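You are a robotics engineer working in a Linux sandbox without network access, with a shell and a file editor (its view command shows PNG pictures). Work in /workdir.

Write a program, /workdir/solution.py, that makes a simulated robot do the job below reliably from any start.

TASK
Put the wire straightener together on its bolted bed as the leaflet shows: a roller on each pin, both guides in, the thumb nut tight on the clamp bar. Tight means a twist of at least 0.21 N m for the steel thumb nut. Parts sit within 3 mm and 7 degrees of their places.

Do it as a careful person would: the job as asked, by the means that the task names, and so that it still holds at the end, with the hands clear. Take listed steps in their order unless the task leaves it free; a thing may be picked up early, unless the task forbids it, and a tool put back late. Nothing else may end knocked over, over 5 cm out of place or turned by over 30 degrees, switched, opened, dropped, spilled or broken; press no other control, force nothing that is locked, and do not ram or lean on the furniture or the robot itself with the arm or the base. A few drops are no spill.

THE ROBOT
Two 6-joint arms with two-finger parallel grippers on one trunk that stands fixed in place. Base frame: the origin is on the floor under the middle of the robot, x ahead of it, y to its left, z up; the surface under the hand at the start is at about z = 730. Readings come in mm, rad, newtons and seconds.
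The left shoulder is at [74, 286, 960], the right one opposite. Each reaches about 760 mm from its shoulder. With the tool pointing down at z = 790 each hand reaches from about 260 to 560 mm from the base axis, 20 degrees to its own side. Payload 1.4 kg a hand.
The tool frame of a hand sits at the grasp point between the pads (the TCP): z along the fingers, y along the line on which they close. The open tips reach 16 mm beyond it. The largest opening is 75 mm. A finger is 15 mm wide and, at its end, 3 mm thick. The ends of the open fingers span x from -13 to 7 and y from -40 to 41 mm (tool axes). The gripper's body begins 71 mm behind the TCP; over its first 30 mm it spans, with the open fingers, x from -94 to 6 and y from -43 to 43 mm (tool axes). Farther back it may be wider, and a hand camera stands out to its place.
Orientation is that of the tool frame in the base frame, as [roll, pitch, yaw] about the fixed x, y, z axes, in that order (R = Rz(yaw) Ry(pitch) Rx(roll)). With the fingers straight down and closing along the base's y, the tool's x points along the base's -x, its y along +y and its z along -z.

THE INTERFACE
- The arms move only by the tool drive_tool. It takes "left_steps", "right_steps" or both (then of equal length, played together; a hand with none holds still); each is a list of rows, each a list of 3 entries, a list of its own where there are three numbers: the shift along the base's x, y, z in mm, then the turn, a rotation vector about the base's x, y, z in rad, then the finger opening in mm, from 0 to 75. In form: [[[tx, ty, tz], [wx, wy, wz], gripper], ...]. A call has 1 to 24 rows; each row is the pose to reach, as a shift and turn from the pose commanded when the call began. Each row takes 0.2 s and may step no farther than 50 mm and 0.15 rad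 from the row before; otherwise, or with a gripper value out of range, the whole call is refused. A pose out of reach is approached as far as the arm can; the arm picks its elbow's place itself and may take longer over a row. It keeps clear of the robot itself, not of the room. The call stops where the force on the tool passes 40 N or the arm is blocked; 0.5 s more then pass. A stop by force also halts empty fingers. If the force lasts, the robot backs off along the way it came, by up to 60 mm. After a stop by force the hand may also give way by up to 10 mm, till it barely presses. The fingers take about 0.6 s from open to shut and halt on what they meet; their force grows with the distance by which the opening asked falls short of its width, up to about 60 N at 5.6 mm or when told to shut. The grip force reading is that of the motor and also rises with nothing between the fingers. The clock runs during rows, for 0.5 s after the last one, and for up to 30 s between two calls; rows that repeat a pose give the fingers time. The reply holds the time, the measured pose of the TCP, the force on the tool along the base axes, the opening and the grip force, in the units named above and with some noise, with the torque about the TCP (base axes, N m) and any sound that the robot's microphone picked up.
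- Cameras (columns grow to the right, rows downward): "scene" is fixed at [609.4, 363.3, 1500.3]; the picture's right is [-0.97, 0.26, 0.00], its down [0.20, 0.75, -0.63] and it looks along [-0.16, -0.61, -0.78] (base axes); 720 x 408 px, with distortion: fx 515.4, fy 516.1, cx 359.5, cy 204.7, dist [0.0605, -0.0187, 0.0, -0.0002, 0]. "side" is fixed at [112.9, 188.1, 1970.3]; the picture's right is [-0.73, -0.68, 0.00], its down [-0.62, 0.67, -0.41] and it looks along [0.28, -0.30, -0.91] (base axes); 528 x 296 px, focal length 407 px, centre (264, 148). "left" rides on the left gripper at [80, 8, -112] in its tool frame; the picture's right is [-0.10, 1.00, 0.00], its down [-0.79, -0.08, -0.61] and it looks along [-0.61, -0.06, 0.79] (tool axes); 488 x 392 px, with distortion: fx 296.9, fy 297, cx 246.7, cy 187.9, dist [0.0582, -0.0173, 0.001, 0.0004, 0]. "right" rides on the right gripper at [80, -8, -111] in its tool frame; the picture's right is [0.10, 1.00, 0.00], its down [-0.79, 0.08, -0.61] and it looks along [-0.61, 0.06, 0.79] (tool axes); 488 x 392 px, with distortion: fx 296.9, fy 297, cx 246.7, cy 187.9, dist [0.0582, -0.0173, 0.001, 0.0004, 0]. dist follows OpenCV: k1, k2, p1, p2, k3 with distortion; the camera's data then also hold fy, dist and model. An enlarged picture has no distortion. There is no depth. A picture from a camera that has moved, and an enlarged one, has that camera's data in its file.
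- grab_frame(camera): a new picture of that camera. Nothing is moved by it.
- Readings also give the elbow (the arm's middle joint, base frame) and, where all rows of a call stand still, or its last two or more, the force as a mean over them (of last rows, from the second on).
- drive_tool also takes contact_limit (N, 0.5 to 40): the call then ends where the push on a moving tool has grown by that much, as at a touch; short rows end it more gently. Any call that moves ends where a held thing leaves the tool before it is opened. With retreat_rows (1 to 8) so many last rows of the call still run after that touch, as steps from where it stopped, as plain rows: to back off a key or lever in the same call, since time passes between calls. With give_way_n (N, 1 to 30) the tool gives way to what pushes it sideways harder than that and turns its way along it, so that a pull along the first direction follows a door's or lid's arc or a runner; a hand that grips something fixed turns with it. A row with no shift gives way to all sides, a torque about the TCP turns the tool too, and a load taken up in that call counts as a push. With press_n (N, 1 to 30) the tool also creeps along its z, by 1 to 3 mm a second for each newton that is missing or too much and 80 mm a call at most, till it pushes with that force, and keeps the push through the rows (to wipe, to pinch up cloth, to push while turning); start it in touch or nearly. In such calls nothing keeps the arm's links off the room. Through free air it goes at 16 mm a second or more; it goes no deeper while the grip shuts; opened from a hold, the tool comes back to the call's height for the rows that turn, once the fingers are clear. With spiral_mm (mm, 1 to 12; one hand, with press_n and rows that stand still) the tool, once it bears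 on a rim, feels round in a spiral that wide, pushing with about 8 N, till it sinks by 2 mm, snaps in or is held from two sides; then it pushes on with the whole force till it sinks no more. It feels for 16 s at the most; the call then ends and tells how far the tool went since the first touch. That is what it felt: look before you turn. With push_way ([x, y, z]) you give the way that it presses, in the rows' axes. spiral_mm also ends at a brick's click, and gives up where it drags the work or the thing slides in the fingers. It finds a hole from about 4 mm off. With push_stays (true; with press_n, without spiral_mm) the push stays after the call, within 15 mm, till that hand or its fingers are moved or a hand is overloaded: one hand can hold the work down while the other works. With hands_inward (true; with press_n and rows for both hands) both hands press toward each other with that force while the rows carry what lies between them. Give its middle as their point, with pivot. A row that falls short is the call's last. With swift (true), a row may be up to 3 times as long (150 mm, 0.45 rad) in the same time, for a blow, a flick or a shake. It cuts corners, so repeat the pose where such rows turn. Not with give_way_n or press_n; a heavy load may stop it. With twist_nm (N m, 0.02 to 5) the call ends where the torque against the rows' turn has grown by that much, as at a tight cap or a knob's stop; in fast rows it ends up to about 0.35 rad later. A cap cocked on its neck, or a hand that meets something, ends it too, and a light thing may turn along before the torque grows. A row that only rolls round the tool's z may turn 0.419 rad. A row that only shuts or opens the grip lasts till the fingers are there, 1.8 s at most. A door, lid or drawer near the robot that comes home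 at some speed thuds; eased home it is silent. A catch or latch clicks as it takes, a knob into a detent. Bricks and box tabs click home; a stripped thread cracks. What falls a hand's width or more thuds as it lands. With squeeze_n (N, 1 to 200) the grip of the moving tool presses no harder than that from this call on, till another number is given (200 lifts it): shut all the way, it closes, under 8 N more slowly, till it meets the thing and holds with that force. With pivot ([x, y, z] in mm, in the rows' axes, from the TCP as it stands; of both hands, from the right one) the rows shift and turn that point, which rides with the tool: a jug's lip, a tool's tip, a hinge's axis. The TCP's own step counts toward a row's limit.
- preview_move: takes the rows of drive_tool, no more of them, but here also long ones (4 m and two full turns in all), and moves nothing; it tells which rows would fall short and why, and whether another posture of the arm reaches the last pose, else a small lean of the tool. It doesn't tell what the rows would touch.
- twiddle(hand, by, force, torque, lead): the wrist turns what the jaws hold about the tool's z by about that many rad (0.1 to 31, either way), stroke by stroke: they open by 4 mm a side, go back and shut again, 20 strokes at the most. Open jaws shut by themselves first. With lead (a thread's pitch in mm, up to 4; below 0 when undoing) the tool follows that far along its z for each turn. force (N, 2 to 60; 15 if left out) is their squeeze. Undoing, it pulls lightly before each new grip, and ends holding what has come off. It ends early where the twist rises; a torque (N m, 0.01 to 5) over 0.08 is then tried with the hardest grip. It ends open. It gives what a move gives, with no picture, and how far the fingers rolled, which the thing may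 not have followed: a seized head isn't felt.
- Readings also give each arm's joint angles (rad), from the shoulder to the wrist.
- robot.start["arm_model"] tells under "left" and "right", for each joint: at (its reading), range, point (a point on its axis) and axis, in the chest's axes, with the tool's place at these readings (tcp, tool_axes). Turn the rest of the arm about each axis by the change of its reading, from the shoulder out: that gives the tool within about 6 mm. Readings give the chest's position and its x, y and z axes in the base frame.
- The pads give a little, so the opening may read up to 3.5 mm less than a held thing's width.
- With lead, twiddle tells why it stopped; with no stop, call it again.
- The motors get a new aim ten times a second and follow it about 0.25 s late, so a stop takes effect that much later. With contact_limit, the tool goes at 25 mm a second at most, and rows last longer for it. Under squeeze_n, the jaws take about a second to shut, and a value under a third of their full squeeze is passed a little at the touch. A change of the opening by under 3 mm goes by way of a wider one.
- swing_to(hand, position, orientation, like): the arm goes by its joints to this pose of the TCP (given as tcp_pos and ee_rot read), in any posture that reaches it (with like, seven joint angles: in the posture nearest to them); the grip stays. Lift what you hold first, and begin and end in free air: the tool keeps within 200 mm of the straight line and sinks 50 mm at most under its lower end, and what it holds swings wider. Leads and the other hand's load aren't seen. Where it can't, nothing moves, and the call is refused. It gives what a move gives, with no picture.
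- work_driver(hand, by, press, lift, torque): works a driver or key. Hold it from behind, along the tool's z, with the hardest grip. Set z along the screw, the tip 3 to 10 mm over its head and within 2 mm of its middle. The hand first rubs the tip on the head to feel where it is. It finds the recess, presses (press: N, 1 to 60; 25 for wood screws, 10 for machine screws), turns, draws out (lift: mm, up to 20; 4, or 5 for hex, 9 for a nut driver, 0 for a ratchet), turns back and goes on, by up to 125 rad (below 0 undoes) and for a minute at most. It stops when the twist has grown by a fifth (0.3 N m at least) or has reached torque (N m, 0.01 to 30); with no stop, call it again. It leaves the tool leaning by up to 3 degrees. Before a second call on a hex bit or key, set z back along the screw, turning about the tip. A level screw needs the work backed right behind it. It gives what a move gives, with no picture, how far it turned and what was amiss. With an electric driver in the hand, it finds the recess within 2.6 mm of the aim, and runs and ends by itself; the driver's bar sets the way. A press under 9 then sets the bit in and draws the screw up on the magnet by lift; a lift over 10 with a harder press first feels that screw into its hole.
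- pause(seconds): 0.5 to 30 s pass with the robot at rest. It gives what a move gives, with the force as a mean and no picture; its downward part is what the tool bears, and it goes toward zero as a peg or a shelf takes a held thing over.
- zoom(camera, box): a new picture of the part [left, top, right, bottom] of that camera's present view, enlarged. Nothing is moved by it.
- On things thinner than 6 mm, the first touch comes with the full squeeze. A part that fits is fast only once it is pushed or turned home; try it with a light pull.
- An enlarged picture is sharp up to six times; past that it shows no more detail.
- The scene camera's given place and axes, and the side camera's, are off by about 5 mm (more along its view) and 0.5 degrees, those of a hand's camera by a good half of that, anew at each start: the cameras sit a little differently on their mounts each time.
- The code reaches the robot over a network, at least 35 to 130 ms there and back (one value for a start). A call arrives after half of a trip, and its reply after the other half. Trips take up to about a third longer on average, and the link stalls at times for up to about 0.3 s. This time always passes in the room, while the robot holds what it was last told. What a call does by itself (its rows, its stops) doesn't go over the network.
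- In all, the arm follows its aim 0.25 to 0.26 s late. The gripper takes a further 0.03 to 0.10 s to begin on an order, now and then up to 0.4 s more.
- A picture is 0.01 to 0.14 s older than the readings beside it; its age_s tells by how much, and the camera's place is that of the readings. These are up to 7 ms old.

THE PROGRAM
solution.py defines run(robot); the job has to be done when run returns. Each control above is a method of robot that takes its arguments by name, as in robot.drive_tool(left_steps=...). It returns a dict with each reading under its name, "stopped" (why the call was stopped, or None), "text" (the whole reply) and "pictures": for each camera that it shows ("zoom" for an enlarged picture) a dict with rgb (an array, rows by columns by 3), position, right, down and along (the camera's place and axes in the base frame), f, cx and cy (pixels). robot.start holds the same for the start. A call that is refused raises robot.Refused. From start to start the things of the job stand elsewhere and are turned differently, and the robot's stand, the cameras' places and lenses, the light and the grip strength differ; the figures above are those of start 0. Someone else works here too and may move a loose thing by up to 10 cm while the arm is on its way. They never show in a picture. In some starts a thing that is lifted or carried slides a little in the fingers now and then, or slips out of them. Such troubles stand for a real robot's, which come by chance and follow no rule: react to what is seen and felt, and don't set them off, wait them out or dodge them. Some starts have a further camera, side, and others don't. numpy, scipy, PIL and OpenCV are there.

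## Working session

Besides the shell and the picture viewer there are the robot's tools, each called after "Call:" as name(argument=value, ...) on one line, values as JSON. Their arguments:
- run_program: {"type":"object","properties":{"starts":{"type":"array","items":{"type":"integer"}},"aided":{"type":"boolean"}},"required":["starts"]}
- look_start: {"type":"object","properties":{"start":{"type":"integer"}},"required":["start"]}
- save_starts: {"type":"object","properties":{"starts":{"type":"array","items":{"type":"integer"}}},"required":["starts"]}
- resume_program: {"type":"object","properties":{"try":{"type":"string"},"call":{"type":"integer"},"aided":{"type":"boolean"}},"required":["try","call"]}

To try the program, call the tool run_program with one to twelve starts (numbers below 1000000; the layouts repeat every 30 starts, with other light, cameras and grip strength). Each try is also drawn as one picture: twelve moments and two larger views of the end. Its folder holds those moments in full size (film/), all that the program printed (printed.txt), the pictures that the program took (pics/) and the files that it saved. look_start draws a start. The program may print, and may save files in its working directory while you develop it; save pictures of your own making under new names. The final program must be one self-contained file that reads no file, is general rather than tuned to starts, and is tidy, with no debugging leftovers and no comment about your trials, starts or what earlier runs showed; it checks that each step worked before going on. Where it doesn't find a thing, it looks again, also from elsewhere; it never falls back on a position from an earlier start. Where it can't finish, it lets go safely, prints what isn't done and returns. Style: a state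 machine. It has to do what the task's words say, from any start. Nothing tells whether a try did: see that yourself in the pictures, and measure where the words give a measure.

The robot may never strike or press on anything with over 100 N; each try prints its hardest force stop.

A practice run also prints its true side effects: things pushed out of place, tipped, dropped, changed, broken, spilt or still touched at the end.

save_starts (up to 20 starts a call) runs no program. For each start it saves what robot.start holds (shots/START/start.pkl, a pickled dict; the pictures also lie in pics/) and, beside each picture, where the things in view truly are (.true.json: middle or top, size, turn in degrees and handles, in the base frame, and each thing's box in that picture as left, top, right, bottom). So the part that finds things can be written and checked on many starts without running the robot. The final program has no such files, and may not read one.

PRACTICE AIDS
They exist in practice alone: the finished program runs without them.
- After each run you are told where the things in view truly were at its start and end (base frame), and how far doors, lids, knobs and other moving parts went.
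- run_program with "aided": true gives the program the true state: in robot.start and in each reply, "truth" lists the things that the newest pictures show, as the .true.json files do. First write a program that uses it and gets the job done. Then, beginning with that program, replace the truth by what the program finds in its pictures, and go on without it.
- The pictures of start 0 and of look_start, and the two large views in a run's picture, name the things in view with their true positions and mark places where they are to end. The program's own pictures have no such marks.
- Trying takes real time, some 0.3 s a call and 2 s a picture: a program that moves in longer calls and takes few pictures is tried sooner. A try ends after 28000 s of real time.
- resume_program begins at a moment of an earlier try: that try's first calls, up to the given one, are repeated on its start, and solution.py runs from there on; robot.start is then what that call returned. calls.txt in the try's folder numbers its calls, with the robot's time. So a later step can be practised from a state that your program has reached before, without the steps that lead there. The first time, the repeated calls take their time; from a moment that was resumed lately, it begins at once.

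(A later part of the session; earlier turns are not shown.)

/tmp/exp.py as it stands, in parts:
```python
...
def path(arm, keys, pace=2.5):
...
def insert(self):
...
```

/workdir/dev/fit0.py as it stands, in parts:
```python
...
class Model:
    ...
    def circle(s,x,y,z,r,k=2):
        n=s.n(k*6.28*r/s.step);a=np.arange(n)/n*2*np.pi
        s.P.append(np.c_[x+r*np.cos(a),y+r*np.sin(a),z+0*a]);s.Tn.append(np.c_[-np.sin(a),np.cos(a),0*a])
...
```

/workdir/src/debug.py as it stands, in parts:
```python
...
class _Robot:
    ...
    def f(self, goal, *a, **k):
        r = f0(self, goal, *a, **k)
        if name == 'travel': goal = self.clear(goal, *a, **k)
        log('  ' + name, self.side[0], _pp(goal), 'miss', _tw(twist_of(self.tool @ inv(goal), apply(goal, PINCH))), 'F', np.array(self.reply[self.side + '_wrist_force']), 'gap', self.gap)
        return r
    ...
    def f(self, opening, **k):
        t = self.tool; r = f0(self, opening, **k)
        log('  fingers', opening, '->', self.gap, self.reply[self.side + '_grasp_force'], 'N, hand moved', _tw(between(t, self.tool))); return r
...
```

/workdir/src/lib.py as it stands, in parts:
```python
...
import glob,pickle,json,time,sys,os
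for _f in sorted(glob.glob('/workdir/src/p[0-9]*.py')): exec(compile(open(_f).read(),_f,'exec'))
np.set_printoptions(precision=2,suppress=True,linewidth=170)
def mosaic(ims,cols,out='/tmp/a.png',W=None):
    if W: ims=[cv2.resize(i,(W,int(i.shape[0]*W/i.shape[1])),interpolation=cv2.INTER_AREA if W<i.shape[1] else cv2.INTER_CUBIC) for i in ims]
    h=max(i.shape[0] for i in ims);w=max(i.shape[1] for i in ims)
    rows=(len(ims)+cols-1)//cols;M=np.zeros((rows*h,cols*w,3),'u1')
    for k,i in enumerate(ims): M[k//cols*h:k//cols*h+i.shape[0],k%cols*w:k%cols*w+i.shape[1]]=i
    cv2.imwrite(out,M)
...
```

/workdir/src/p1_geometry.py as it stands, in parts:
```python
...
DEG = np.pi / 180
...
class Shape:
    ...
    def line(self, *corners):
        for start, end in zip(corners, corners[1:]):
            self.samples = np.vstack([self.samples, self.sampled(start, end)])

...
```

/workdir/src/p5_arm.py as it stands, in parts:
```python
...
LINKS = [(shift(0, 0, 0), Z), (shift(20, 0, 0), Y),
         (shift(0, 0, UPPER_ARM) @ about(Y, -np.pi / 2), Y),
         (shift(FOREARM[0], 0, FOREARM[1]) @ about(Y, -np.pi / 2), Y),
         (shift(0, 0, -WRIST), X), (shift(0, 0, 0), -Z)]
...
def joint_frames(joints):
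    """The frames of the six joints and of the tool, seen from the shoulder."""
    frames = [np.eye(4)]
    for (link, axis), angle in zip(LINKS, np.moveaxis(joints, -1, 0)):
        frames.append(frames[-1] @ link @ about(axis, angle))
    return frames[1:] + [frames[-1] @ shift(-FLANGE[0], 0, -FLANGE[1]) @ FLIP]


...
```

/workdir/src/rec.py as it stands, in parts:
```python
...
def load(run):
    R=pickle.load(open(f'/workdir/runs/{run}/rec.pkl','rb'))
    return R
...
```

```bash
cd /workdir; for s in 0 2 12; do echo "== $s"; grep -E "RESULT|SPIRAL|STOPPED" runs/016_start$s/log.txt | cut -c13-330 | head -$([ $s = 0 ] && echo 14 || echo 20); done; grep held runs/016_start2/log.txt | head -4
```

```text
== 0
  SPIRAL 17.6s ['the left tool went since the first touch: [0.1, -3.2, -1.1]'] [2.1, -4.0, 4.6]
RESULT ('block', 'S') (0, 0) 1.5 truth [ 6.6 -9.1 34. ] yaw -92 tilt 5
  SPIRAL 18.3s ['the left tool went since the first touch: [-0.4, -0.6, -0.8]'] [5.0, -1.5, 4.3]
RESULT ('block', 'S') (1.5, 0) 10.8 truth [ 3.6 -4.1 25. ] yaw -89 tilt 1
  STOPPED stopped in row 2 (left hand): it sank and bears again, or is held from two sides; the commanded pose is now the measured one
  SPIRAL 11.2s ['the left tool went since the first touch: [1.1, -2.3, -11.0]', 'stopped in row 2 (left hand): it sank and bears again, or is held from two sides; the commanded pose is now the measured one'] [-4.5, 2.4, 0.4]
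  SPIRAL 17.2s ['the left tool went since the first touch: [-0.7, 0.6, 0.3]'] [-2.9, 6.4, 6.0]
RESULT ('block', 'S') (0, 1.5) 10.2 truth [ 3.6 -4.1 26. ] yaw -89 tilt 1
  SPIRAL 17.8s ['the left tool went since the first touch: [-1.1, -1.8, 0.1]'] [6.0, -1.6, 4.3]
RESULT ('block', 'S') (-1.5, 0) 1.2 truth [-0.4 -8.2 35. ] yaw -93 tilt 1
  STOPPED stopped in row 2 (left hand): it sank and bears again, or is held from two sides; the commanded pose is now the measured one
  SPIRAL 6.0s ['the left tool went since the first touch: [1.6, -0.9, -8.5]', 'stopped in row 2 (left hand): it sank and bears again, or is held from two sides; the commanded pose is now the measured one'] [3.2, -0.8, 3.3]
RESULT ('block', 'S') (0, -1.5) 9.5 truth [ 3.6 -7.1 26. ] yaw -90 tilt 2
  SPIRAL 17.6s ['the left tool went since the first touch: [-2.0, 2.0, -1.0]'] [-5.3, 4.2, 7.9]
== 2
  SPIRAL 18.7s ['the right tool went since the first touch: [-0.2, 0.2, 0.1]'] [0.1, 0.3, 8.5]
RESULT ('guide', 'S') (0, 0) 20.0 truth [-21.7 -92.   28. ] yaw -91 tilt 2
  SPIRAL 17.8s ['the right tool went since the first touch: [-0.2, 0.4, -0.1]'] [-4.2, -1.8, 7.5]
RESULT ('guide', 'S') (1.5, 0) 4.7 truth [-19.7 -92.   44. ] yaw -90 tilt 3
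  SPIRAL 18.6s ['the right tool went since the first touch: [-0.3, 0.1, 0.1]'] [-2.6, -1.7, 9.7]
RESULT ('guide', 'S') (0, 1.5) 19.3 truth [-21.7 -92.   28. ] yaw -91 tilt 2
  SPIRAL 17.7s ['the right tool went since the first touch: [-0.3, 0.3, 0.1]'] [1.2, 0.5, 10.5]
RESULT ('guide', 'S') (-1.5, 0) 4.0 truth [-24.7 -93.   44. ] yaw -91 tilt 1
  STOPPED stopped in row 2 (right hand): it sank and bears again, or is held from two sides; the commanded pose is now the measured one
  SPIRAL 14.6s ['the right tool went since the first touch: [3.4, 1.3, -16.0]', 'stopped in row 2 (right hand): it sank and bears again, or is held from two sides; the commanded pose is now the measured one'] [-1.4, 0.1, 5.3]
RESULT ('guide', 'S') (0, -1.5) 18.7 truth [-20.7 -93.   28. ] yaw -90 tilt 2
  SPIRAL 18.9s ['the right tool went since the first touch: [-0.1, 0.2, 0.0]'] [-1.7, -1.1, 9.2]
RESULT ('guide', 'S') (2, 2) 19.1 truth [-21.7 -92.   28. ] yaw -90 tilt 2
  SPIRAL 17.6s ['the right tool went since the first touch: [-0.3, 0.3, 0.1]'] [-3.0, -0.7, 9.3]
RESULT ('guide', 'S') (-2, -2) 4.5 truth [-24.7 -94.   44. ] yaw -90 tilt 2
  SPIRAL 17.6s ['the right tool went since the first touch: [-0.3, 0.3, 0.1]'] [-3.1, -0.8, 8.5]
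RESULT ('guide', 'S') (2, -2) 3.2 truth [-20.7 -94.   44. ] yaw -91 tilt 2
  SPIRAL 17.8s ['the right tool went since the first touch: [-0.3, 0.3, 0.1]'] [-1.2, -1.1, 7.9]
RESULT ('guide', 'S') (-2, 2) 4.0 truth [-23.7 -90.   44. ] yaw -92 tilt 2
  SPIRAL 18.6s ['the right tool went since the first touch: [-0.2, 0.2, 0.0]'] [-2.4, -1.0, 9.1]
== 12
  SPIRAL 18.4s ['the right tool went since the first touch: [0.1, 0.3, -0.1]'] [1.4, 0.6, 10.5]
RESULT ('pin', 'S') (0, 0) 17.7 truth [-48.2  -5.3  31. ] yaw -50 tilt 0
  SPIRAL 17.5s ['the right tool went since the first touch: [0.2, 0.1, -0.1]'] [1.0, 0.8, 8.3]
RESULT ('pin', 'S') (1.5, 0) 2.6 truth [-45.2  -4.3  47. ] yaw -49 tilt 3
  SPIRAL 18.2s ['the right tool went since the first touch: [0.2, 0.1, 0.0]'] [-2.5, -2.2, 6.7]
RESULT ('pin', 'S') (0, 1.5) 17.2 truth [-48.2  -5.3  31. ] yaw -50 tilt 1
  SPIRAL 18.6s ['the right tool went since the first touch: [0.1, 0.2, 0.0]'] [-4.3, -3.3, 5.9]
RESULT ('pin', 'S') (-1.5, 0) 18.1 truth [-48.2  -5.3  31. ] yaw -50 tilt 0
  SPIRAL 18.6s ['the right tool went since the first touch: [0.1, 0.0, 0.0]'] [-0.2, 0.4, 10.1]
RESULT ('pin', 'S') (0, -1.5) 18.5 truth [-49.2  -5.3  31. ] yaw -49 tilt 1
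  SPIRAL 17.5s ['the right tool went since the first touch: [0.0, 0.2, -0.1]'] [1.2, 1.2, 8.3]
RESULT ('pin', 'S') (2, 2) 2.6 truth [-45.2  -4.3  47. ] yaw -50 tilt 3
  STOPPED stopped in row 2 (right hand): it sank and bears again, or is held from two sides; the commanded pose is now the measured one
  SPIRAL 7.8s ['the right tool went since the first touch: [1.6, 2.1, -16.1]', 'stopped in row 2 (right hand): it sank and bears again, or is held from two sides; the commanded pose is now the measured one'] [2.0, 1.7, 5.0]
RESULT ('pin', 'S') (-2, -2) 16.5 truth [-49.2  -5.3  31. ] yaw -49 tilt 1
  SPIRAL 17.5s ['the right tool went since the first touch: [-0.3, 0.0, -0.1]'] [0.7, 1.4, 11.5]
RESULT ('pin', 'S') (2, -2) 1.9 truth [-46.2  -7.3  47. ] yaw -49 tilt 3
  SPIRAL 17.6s ['the right tool went since the first touch: [-0.3, 0.1, -0.1]'] [0.3, 1.4, 10.2]
RESULT ('pin', 'S') (-2, 2) 2.7 truth [-50.2  -4.3  47. ] yaw -50 tilt 3
  SPIRAL 18.7s ['the right tool went since the first touch: [-0.4, 0.2, 0.0]'] [-3.0, -1.2, 6.3]
  40   77.7   held [-0.1 0.3 -0.1 | 0.1 -0.0 0.0] [0.7, 0.8, 9.0]
  48  103.3   held [0.1 0.0 -0.0 | -0.0 -0.0 -0.0] [-4.5, -1.3, 8.5]
  57  130.4   held [0.0 0.1 -0.1 | -0.0 -0.0 0.0] [-3.1, -1.0, 9.5]
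  66  157.3   held [0.2 0.1 -0.1 | -0.0 -0.0 -0.0] [-2.3, -1.1, 9.0]
```

```bash
cd /workdir; for s in 17 3 11; do echo "== $s"; grep -E "RESULT|DEPTH|STOPPED" runs/016_start$s/log.txt | awk '/DEPTH/{sub(/.*DEPTH [a-z ]*/,""); sub(/ truth.*/,""); gsub(/off /,""); printf "%s; ",$0; next} {sub(/.*RESULT/,""); print}' | cut -c1-200; done
```

```text
== 17
-3.1 [-1.4  2.9]; 3.4 [-1.2  1.7]; 3.9 [ 0.8 -3.2]; 10.9 [ 0.5 -4.5];  ('block', 'T') (0, 0) 10.9 truth [-1.5 15.2 26. ] yaw -90 tilt 1
-2.6 [-0.6  2.7]; 4.3 [-0.8  1.7]; 4.8 [ 1.  -2.5]; 10.6 [ 0.9 -4.5];  ('block', 'T') (1.5, 0) 10.6 truth [-1.5 15.2 26. ] yaw -90 tilt 1
-0.9 [-1.9  4.4]; 4.5 [-2.1  3.4]; 5.0 [ 0.2 -2.4]; 10.8 [ 0.  -3.8];  ('block', 'T') (0, 1.5) 10.8 truth [-1.5 15.2 26. ] yaw -90 tilt 0
-2.5 [-2.4  3. ]; 2.9 [-2.5  2.3]; 3.0 [-0.9 -6.9]; 11.9 [-1.3 -6.7];  ('block', 'T') (-1.5, 0) 11.9 truth [-1.5 13.2 26. ] yaw -90 tilt 0
-1.4 [-1.5  1.9]; 3.3 [-1.1  0.7]; 4.1 [ 1.  -3.6]; 11.1 [ 0.2 -4.5];  ('block', 'T') (0, -1.5) 11.1 truth [-1.5 15.2 26. ] yaw -90 tilt 1
-1.8 [-0.7  4.5]; 4.5 [-0.7  3.6]; 3.9 [ 1.7 -2.9]; 10.9 [ 0.9 -4.5];  ('block', 'T') (2, 2) 10.9 truth [-1.5 15.2 26. ] yaw -90 tilt 1
-4.5 [-9.4  0.9]; -1.4 [-9.   0.6]; 0.7 [-4.9 -8.4]; 5.1 [-4.1 -8.2];  ('block', 'T') (-2, -2) 5.1 truth [-4.6  8.2 33. ] yaw -91 tilt 2
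-2.2 [-0.9  0.3]; 4.2 [-0.9 -0.8]; 2.8 [ 1.  -4.1]; 9.3 [ 0.7 -4.7];  ('block', 'T') (2, -2) 9.3 truth [-1.5 15.2 27. ] yaw -90 tilt 1
-5.4 [-4.5  5.8]; -2.1 [-8.1  5.2]; -0.7 [-3.1 -3.6]; 5.1 [-4.1 -3. ];  ('block', 'T') (-2, 2) 5.1 truth [-4.5 14.2 34. ] yaw -91 tilt 1
-3.0 [-1.2  3.4]; 3.7 [-1.3  2.7]; 3.9 [ 0.7 -2.6]; 9.4 [ 0.1 -4.2];  ('block', 'T') (0, 0) 9.4 truth [-1.5 15.2 28. ] yaw -90 tilt 1
== 3
2.2 [-1.6  0.5]; 2.9 [-2.2 -1.4]; 5.7 [-4.5 -3.7]; 5.2 [-1.9 -1.3];  ('guide', 'T') (0, 0) 5.2 truth [ -25.8 -106.5   44. ] yaw -91 tilt 1
4.0 [1.6 1.5]; 6.1 [ 1.9 -0. ]; 12.0 [-0.8 -2.6]; 11.9 [2.  0.6];  ('guide', 'T') (1.5, 0) 11.9 truth [ -21.9 -105.5   36. ] yaw -90 tilt 1
2.8 [-0.   2.2]; 3.5 [-1.1  1. ]; 10.4 [-0.8 -0.7]; 9.1 [1.7 1.8];  ('guide', 'T') (0, 1.5) 9.1 truth [ -21.9 -105.5   39. ] yaw -91 tilt 3
2.7 [-3.1  0.9]; 3.4 [-4.3 -0.6]; 5.9 [-6.1 -2.9]; 5.3 [-4.  -0.1];  ('guide', 'T') (-1.5, 0) 5.3 truth [ -28.9 -105.5   44. ] yaw -90 tilt 2
2.2 [-1.4 -0.8]; 3.2 [-2.6 -1.8]; 6.3 [-4.5 -4.6]; 6.0 [-2.8 -1.1];  ('guide', 'T') (0, -1.5) 6.0 truth [ -26.8 -107.5   44. ] yaw -90 tilt 2
3.6 [3.3 2.9]; 5.5 [ 3.  -0.4]; 11.1 [ 0.6 -1.5]; 10.0 [3.1 1.8];  ('guide', 'T') (2, 2) 10.0 truth [ -21.9 -105.5   38. ] yaw -92 tilt 2
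3.7 [-2.6 -0.8]; 4.1 [-3.6 -2.2]; 6.6 [-5.6 -4.8]; 6.5 [-4.  -1.4];  ('guide', 'T') (-2, -2) 6.5 truth [ -27.8 -107.5   44. ] yaw -90 tilt 2
3.3 [ 0.8 -0.4]; 4.3 [ 1.3 -1.7]; 10.7 [-0.3 -2.9]; 8.9 [ 1.7 -0. ];  ('guide', 'T') (2, -2) 8.9 truth [ -21.8 -106.5   40. ] yaw -91 tilt 2
3.5 [-3.9  2.8]; 4.0 [-4.8  1.1]; 6.4 [-6.2 -2. ]; 6.0 [-4.4  1.4];  ('guide', 'T') (-2, 2) 6.0 truth [ -28.9 -104.5   44. ] yaw -91 tilt 2
2.6 [-1.7  1.7]; 3.2 [-2.7  0.3]; 6.6 [-2.9 -1.8]; 5.5 [-1.   1.2];  ('guide', 'T') (0, 0) 5.5 truth [ -24.9 -104.5   44. ] yaw -91 tilt 3
== 11
2.7 [-1.3  1.2]; 3.3 [-2.4 -0.4]; 5.2 [-4.8 -2.5]; 5.3 [-2.6 -0.3];  ('guide', 'T') (0, 0) 5.3 truth [-34.9 -89.8  44. ] yaw 90 tilt 1
2.2 [1.6 1.5]; 3.8 [-0.2 -1.8]; 9.7 [-1.1 -2.8]; 11.0 [0.8 0. ];  ('guide', 'T') (1.5, 0) 11.0 truth [-32.  -90.8  36. ] yaw 90 tilt 1
2.0 [-1.3  2.5]; 2.8 [-2.2  0.3]; 4.6 [-5.1 -0.9]; 4.5 [-2.7  1.2];  ('guide', 'T') (0, 1.5) 4.5 truth [-34.9 -89.8  44. ] yaw 89 tilt 1
2.6 [-1.2  1.2]; 3.3 [-2.9 -0.2]; 5.4 [-5.2 -2.3]; 5.2 [-3.3  0.1];  ('guide', 'T') (-1.5, 0) 5.2 truth [-35.9 -89.7  44. ] yaw 89 tilt 1
2.6 [-1.9  0.2]; 3.2 [-2.5 -2. ]; 5.2 [-5.2 -3.9]; 5.1 [-3.  -1.4];  ('guide', 'T') (0, -1.5) 5.1 truth [-35.  -91.8  44. ] yaw 90 tilt 1
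3.3 [1.3 2.8]; 5.9 [0.7 0.1]; 10.9 [-1.  -1.7]; 11.2 [1.  1.8];  ('guide', 'T') (2, 2) 11.2 truth [-31.9 -89.8  36. ] yaw 90 tilt 1
2.9 [-3.3 -1. ]; 3.5 [-4.5 -3.1]; 5.1 [-7.8 -4.4]; 5.4 [-5.4 -2.3];  ('guide', 'T') (-2, -2) 5.4 truth [-38.  -91.7  44. ] yaw 90 tilt 1
2.6 [ 2.2 -0.3]; 4.1 [-0.3 -2. ]; 9.9 [-0.8 -3.6]; 9.7 [ 0.9 -0.5];  ('guide', 'T') (2, -2) 9.7 truth [-32.  -90.8  38. ] yaw 90 tilt 1
2.5 [-4.5  3.4]; 3.3 [-6.   0.9]; 4.6 [-8.9 -1. ]; 4.5 [-6.9  1.4];  ('guide', 'T') (-2, 2) 4.5 truth [-38.9 -88.7  44. ] yaw 90 tilt 0
2.8 [-0.9  1.3]; 3.5 [-1.7 -1.2]; 5.2 [-4.6 -2.5]; 5.3 [-2.2 -0.4];  ('guide', 'T') (0, 0) 5.3 truth [-35.  -91.8  44. ] yaw 89 tilt 1
```

```bash
cd /workdir; for s in 4 5; do echo "== $s"; awk '/TRIAL/{p=1} p' runs/016_start$s/log.txt | grep -vE "glide|camera|fingers"| cut -c6-230 | head -38; done
```

```text
== 4
  72.1 TRIAL ('nut', 'P') (0, 0)
  75.1   fit NUT pic 48 sup 0.67 shown 0.83 [-0.0 -0.0 0.0 | 0.0 -0.0 -0.1] sd [0.1 0.1 0.2 | 0.7 0.2 2.0]
  79.7   DEPTH thumb nut 4.1 off [-3.3 -1.4] truth [29.9 -7.2 59. ] yaw -103 tilt 0
  79.7 RESULT ('nut', 'P') (0, 0) 4.1 truth [29.9 -7.2 59. ] yaw -103 tilt 0
  79.7    truth [29.9 -7.2 59. ] yaw -103 tilt 0
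  79.7 TIGHTEN cpu 16
  79.7   sweep -115.0 0.0
  85.9   NUT first [2.9 -3.7 -1.2 | -1.2 -0.3 0.4] F [-2.5 -1.1 17.8] M [0.03, 0.08, 0.06] gap 28.4 truth [34.9 -8.2 60. ] yaw 143 tilt 1
  85.9   DEPTH thumb nut 5.3 off [ 3. -4.] truth [34.9 -8.2 60. ] yaw 143 tilt 1
  87.5   pull [4.5 1.9 11.3 | 0.7 -1.5 -0.2] truth [37.9 -7.2 65. ] yaw 143 tilt 2
  89.0   DEPTH thumb nut 1.5 off [ 2.9 -3.5] truth [33.9 -8.2 60. ] yaw 143 tilt 1
  90.2   sweep -75.0 70.0 (-4.0 -1.8 14.6 yaw -155 lean 35.0)
 100.8   fit NUT pic 62 sup 0.18 shown 1.00 [-2.6 2.0 -0.5 | 4.2 -0.4 -0.0] sd [0.1 0.4 0.2 | 0.2 0.5 1.0]
 100.8   nut at (35.4 2.0 57.5 yaw -0 lean 4.2)
 103.3 RELEASE cpu 16
 107.0   fit NUT pic 68 sup 0.13 shown 0.94 [2.8 -0.8 -2.0 | -1.1 -1.2 0.0] sd [0.3 1.2 0.8 | 1.1 1.3 2.0]
 107.0    truth [  -0.5 -133.1   16. ] yaw -101 tilt 54
 107.0 CHOOSE cpu 16
 107.0 FINISH cpu 16
 112.7   travel r (-251.8 -235.3 290.0 yaw 180 lean 0.0) miss [-1.7 0.8 1.2 | 0.5 0.5 0.3] F [1.2 1.4 0.6] gap 74.6
 112.7 END cpu 16
== 5
  46.7 TRIAL ('nut', 'S') (0, 0)
  49.7   fit NUT pic 35 sup 0.77 shown 0.89 [-0.1 -0.0 0.1 | 0.0 -0.0 -0.2] sd [0.1 0.0 0.2 | 0.9 0.1 1.3]
  56.3   STOPPED stopped in row 2 (right hand): it sank and bears again, or is held from two sides; the commanded pose is now the measured one
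  56.3   SPIRAL 2.4s ['the right tool went since the first touch: [1.3, 0.8, -6.6]', 'stopped in row 2 (right hand): it sank and bears again, or is held from two sides; the commanded pose is now the measured one'] [-0.4, 0.4,
  56.3   DEPTH thumb nut 5.5 off [0.4 1.3] truth [45.8 -2.  53. ] yaw 143 tilt 0
  57.2   held [-0.1 -0.0 0.1 | 0.0 -0.0 -0.0] [-0.1, 0.6, 2.9]
  57.2   DEPTH thumb nut 5.4 off [0.3 1.3] truth [45.8 -2.  53. ] yaw 143 tilt 0
  57.2 RESULT ('nut', 'S') (0, 0) 5.4 truth [45.8 -2.  53. ] yaw 143 tilt 0
  57.2    truth [45.8 -2.  53. ] yaw 143 tilt 0
  57.2 TIGHTEN cpu 10
  57.2   sweep -55.0 0.0
  60.4   NUT first [0.4 -3.7 -5.3 | -0.8 -0.1 -0.2] F [-6.6 -2.4 18.9] M [0.1, 0.18, 0.06] gap 28.7 truth [45.8 -2.  53. ] yaw 88 tilt 0
  60.4   DEPTH thumb nut 10.7 off [ 0.4 -3.8] truth [45.8 -2.  53. ] yaw 88 tilt 0
  62.2   pull [2.5 1.7 7.5 | 0.5 -0.7 -0.1] truth [45.8 -2.  53. ] yaw 88 tilt 0
  63.6   DEPTH thumb nut 7.1 off [ 1.7 -3. ] truth [45.8 -2.  53. ] yaw 88 tilt 0
  65.6   sweep -55.0 55.0 (-6.6 -3.4 12.3 yaw -153 lean 55.0)
  73.5   fit NUT pic 49 sup 0.72 shown 1.00 [-0.8 0.0 0.9 | -0.2 0.0 0.0] sd [0.1 0.3 0.0 | 0.1 0.1 1.0]
  73.5   nut at (37.2 0.0 53.3 yaw -0 lean 0.2)
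  81.2   NUT stroke 0 [2.0 -4.1 1.0 | -2.8 -1.8 -0.6] F [-4.9  1.6 12.6] M [-0.32, 0.24, 0.05] gap 28.4 truth [45.8 -2.  52. ] yaw -21 tilt 0
  95.2   NUT stroke 1 [-0.1 -3.2 -3.9 | -1.5 -0.8 -0.4] F [-3.9  0.4  8.3] M [-0.23, 0.09, 0.08] gap 28.4 truth [45.8 -2.  52. ] yaw -127 tilt 0
 109.0   NUT stroke 2 [0.3 -3.4 -3.2 | -1.9 -1.0 -0.3] F [-5.9 -1.1  9.9] M [-0.1, 0.13, 0.06] gap 28.6 truth [45.8 -2.  52. ] yaw 131 tilt 0
 116.3   fit NUT pic 66 sup 0.70 shown 1.00 [0.7 1.2 -1.4 | -0.1 -0.4 -0.0] sd [0.0 0.3 0.0 | 0.1 0.1 1.0]
 116.3   nut at (38.7 1.2 51.9 yaw -0 lean 0.4)
 124.9   NUT stroke 3 [0.9 -4.0 -1.2 | -2.0 -1.1 -0.8] F [-4.8 -0.4  9.7] M [-0.17, 0.07, 0.05] gap 28.7 truth [45.8 -2.  51. ] yaw 25 tilt 0
 139.7   NUT stroke 4 [0.4 -3.7 -2.8 | -1.6 -1.0 -0.7] F [-5.3 -0.7  9. ] M [-0.09, 0.03, 0.06] gap 28.3 truth [45.8 -2.  51. ] yaw -78 tilt 0
 153.7   NUT stroke 5 [0.2 -3.7 -2.6 | -1.9 -0.8 -0.5] F [-5.8 -1.1 10.8] M [-0.03, 0.04, 0.07] gap 29.1 truth [45.8 -2.  51. ] yaw 178 tilt 0
 161.2   fit NUT pic 85 sup 0.71 shown 1.00 [0.0 0.7 -0.8 | 0.4 -0.1 -0.0] sd [0.1 0.3 0.0 | 0.1 0.1 1.0]
 161.2   nut at (38.0 0.7 51.0 yaw -0 lean 0.4)
 169.0   NUT stroke 6 [1.2 -4.1 -2.5 | -2.2 -0.8 -0.2] F [-5.  -0.9  9.8] M [-0.21, 0.08, 0.06] gap 28.5 truth [45.8 -2.  50. ] yaw 76 tilt 0
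 182.8   NUT stroke 7 [0.8 -4.0 -2.1 | -2.2 -1.4 -0.4] F [-5.3  0.2 11.9] M [-0.11, 0.15, 0.08] gap 28.7 truth [45.8 -2.  50. ] yaw -30 tilt 0
 196.4   NUT stroke 8 [0.7 -3.9 -3.1 | -2.5 -0.8 -0.3] F [-4.9  0.   9.6] M [-0.16, 0.03, 0.11] gap 28.1 truth [45.8 -2.  49. ] yaw -133 tilt 0
 204.3   fit NUT pic 102 sup 0.69 shown 1.00 [0.4 1.4 -1.2 | 0.4 -0.3 -0.0] sd [0.1 0.3 0.0 | 0.1 0.1 1.0]
 204.3   nut at (38.4 1.4 49.8 yaw -0 lean 0.5)
 212.2   NUT stroke 9 [0.4 -3.4 -3.5 | -2.0 -0.7 -0.4] F [-7.1 -0.8  9.5] M [-0.01, 0.02, 0.08] gap 29.1 truth [45.8 -2.  49. ] yaw 122 tilt 0
 226.1   NUT stroke 10 [0.6 -3.8 -3.1 | -1.8 -1.1 -0.1] F [-5.2 -0.8  9.7] M [-0.28, 0.12, 0.07] gap 28.1 truth [45.8 -2.  49. ] yaw 16 tilt 0
 240.0   NUT stroke 11 [0.3 -3.6 -2.7 | -2.2 -0.8 -0.3] F [-7.8 -1.1 10.7] M [-0.05, 0.02, 0.03] gap 28.9 truth [45.8 -2.  48. ] yaw -86 tilt 0
 247.3   fit NUT pic 119 sup 0.71 shown 1.00 [-0.0 -0.4 -0.9 | 0.1 0.1 -0.0] sd [0.0 0.3 0.0 | 0.1 0.1 1.0]
 247.3   nut at (38.0 -0.4 48.9 yaw 0 lean 0.2)
```

```bash
cd /workdir; tail -12 runs/016_start17/log.txt | cut -c1-200; cat > /tmp/k.py <<'E'
import sys;sys.path.insert(0,'/workdir/src')
from lib import *
import matplotlib;matplotlib.use('Agg');import matplotlib.pyplot as plt
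fig,ax=plt.subplots(2,3,figsize=(15,9))
for run in sorted(glob.glob('/workdir/runs/016_*')):
    D=[d for d in pickle.load(open(run+'/drives.pkl','rb')) if d['done'] and 'press_n' not in d['opts'] and 'spiral' not in run]
    if run.endswith(('start0','start2','start12')): continue
    T=[];E=[];Q=[]
    for d in D:
        fr=np.array(joint_frames(d['q']));p=fr[-1][:3,3]
        ax_=np.array([f[:3,:3]@a for f,(_,a) in zip(fr,LINKS)])
        tau=np.cross(ax_,p-fr[:6,:3,3])@np.array(d['F'])/1000+ax_@np.array(d['M'])
        T.append(-tau);E.append(d['cmd']-d['q'])
    T=np.array(T);E=np.array(E)
    print(run[-8:],[ (round(np.polyfit(E[:,j],T[:,j],1)[0],1),round(np.corrcoef(E[:,j],T[:,j])[0,1],2)) for j in range(6)])
    for j in range(6): ax.flat[j].plot(E[:,j]/DEG,T[:,j],'.',ms=3)
plt.tight_layout();plt.savefig('/tmp/a.png',dpi=70)
E
python3 /tmp/k.py 2>&1 | sed 's/np.float64//g'
```

```text
 134  184.9    truth [-1.5 15.2 28. ] yaw -90 tilt 1
 134  184.9 RELEASE cpu 14
 135  186.1   fingers 50 -> 51.7 10.1 N, hand moved [-3.9 -1.5 -0.1 | -0.3 0.8 -0.2]
 136  187.1   glide r (-1.2 -15.0 50.9 yaw -90 lean 17.6) miss [3.9 4.1 4.3 | 0.9 -1.0 0.2] F [ 1.7  1.  -1.3] gap 50.1
 137  188.7   glide r (-1.2 -15.0 87.6 yaw -90 lean 17.6) miss [1.1 1.3 3.1 | 0.5 -0.2 0.1] F [-0.7 -0.5 -2.2] gap 50.1
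 138  188.7   camera pic 139 wide False sup 0.61 shown 0.52 [0.4 0.2 0.9 | -0.1 -0.2 0.1] sd [0.7 0.4 0.5 | 0.2 0.2 0.1]
 138  188.7   fit BLOCK pic 139 sup 0.77 shown 1.00 [-0.3 -2.1 3.7 | -5.2 0.3 0.0] sd [0.1 0.3 0.4 | 0.2 0.6 0.1]
 138  188.7    truth [-2.5 14.2 22. ] yaw -90 tilt 5
 138  188.7 CHOOSE cpu 14
 138  188.7 FINISH cpu 14
 139  193.8   travel r (-251.3 -211.8 290.0 yaw 180 lean 0.0) miss [-0.5 1.5 1.3 | 0.5 -0.1 0.2] F [2.8 0.2 1.6] gap 74.6
 139  193.8 END cpu 14
Traceback (most recent call last):
  File "/tmp/k.py", line 3, in <module>
    import matplotlib;matplotlib.use('Agg');import matplotlib.pyplot as plt
    ^^^^^^^^^^^^^^^^^
ModuleNotFoundError: No module named 'matplotlib'
```

```bash
cd /workdir; cat >> src/lib.py <<'E'
def plot(series,cols=3,size=(420,300),out='/tmp/a.png'):
    ims=[]
    for title,groups in series:
        im=np.full((size[1],size[0],3),255,'u1');al=np.vstack([np.c_[x,y] for x,y in groups]);lo,hi=al.min(0),al.max(0)+1e-9
        P=lambda p:(int(10+(p[0]-lo[0])/(hi[0]-lo[0])*(size[0]-20)),int(size[1]-10-(p[1]-lo[1])/(hi[1]-lo[1])*(size[1]-30)))
        cv2.line(im,P((lo[0],0)),P((hi[0],0)),(200,200,200));cv2.line(im,P((0,lo[1])),P((0,hi[1])),(200,200,200))
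        for g,(x,y) in enumerate(groups):
            for p in zip(x,y):cv2.circle(im,P(p),2,[(200,0,0),(0,0,220),(0,150,0),(0,140,200),(180,0,180),(0,0,0)][g%6],-1)
        cv2.putText(im,f'{title} x {lo[0]:.2f}..{hi[0]:.2f} y {lo[1]:.2f}..{hi[1]:.2f}',(4,14),0,.45,(0,0,0),1);ims.append(im)
    mosaic(ims,cols,out)
E
python3 - <<'E'
s=open('/tmp/k.py').read()
s=s.replace("import matplotlib;matplotlib.use('Agg');import matplotlib.pyplot as plt\nfig,ax=plt.subplots(2,3,figsize=(15,9))","G=[[] for _ in range(6)]")
s=s.replace("ax.flat[j].plot(E[:,j]/DEG,T[:,j],'.',ms=3)","G[j].append((E[:,j]/DEG,T[:,j]))").replace("plt.tight_layout();plt.savefig('/tmp/a.png',dpi=70)","plot([(f'j{j}',g) for j,g in enumerate(G)])")
open('/tmp/k.py','w').write(s)
E
python3 /tmp/k.py 2>&1 | sed 's/np.float64//g'
```

```text
6_start1 [((24.5), (0.38)), ((59.0), (0.64)), ((42.5), (0.24)), ((-4.8), (-0.09)), ((3.5), (0.31)), ((9.4), (0.92))]
_start11 [((45.0), (0.27)), ((207.2), (0.81)), ((144.5), (0.45)), ((8.7), (0.49)), ((6.6), (0.56)), ((7.8), (0.78))]
_start17 [((213.5), (0.7)), ((146.6), (0.78)), ((12.5), (0.07)), ((-3.8), (-0.06)), ((10.8), (0.88)), ((5.3), (0.29))]
6_start3 [((39.8), (0.25)), ((191.5), (0.8)), ((116.3), (0.46)), ((8.3), (0.45)), ((6.3), (0.51)), ((6.2), (0.73))]
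6_start4 [((61.6), (0.42)), ((100.7), (0.44)), ((9.3), (0.09)), ((-13.1), (-0.16)), ((2.9), (0.19)), ((6.9), (0.42))]
6_start5 [((150.9), (0.32)), ((184.4), (0.71)), ((28.8), (0.19)), ((-0.8), (-0.03)), ((-2.3), (-0.06)), ((11.3), (0.66))]
```

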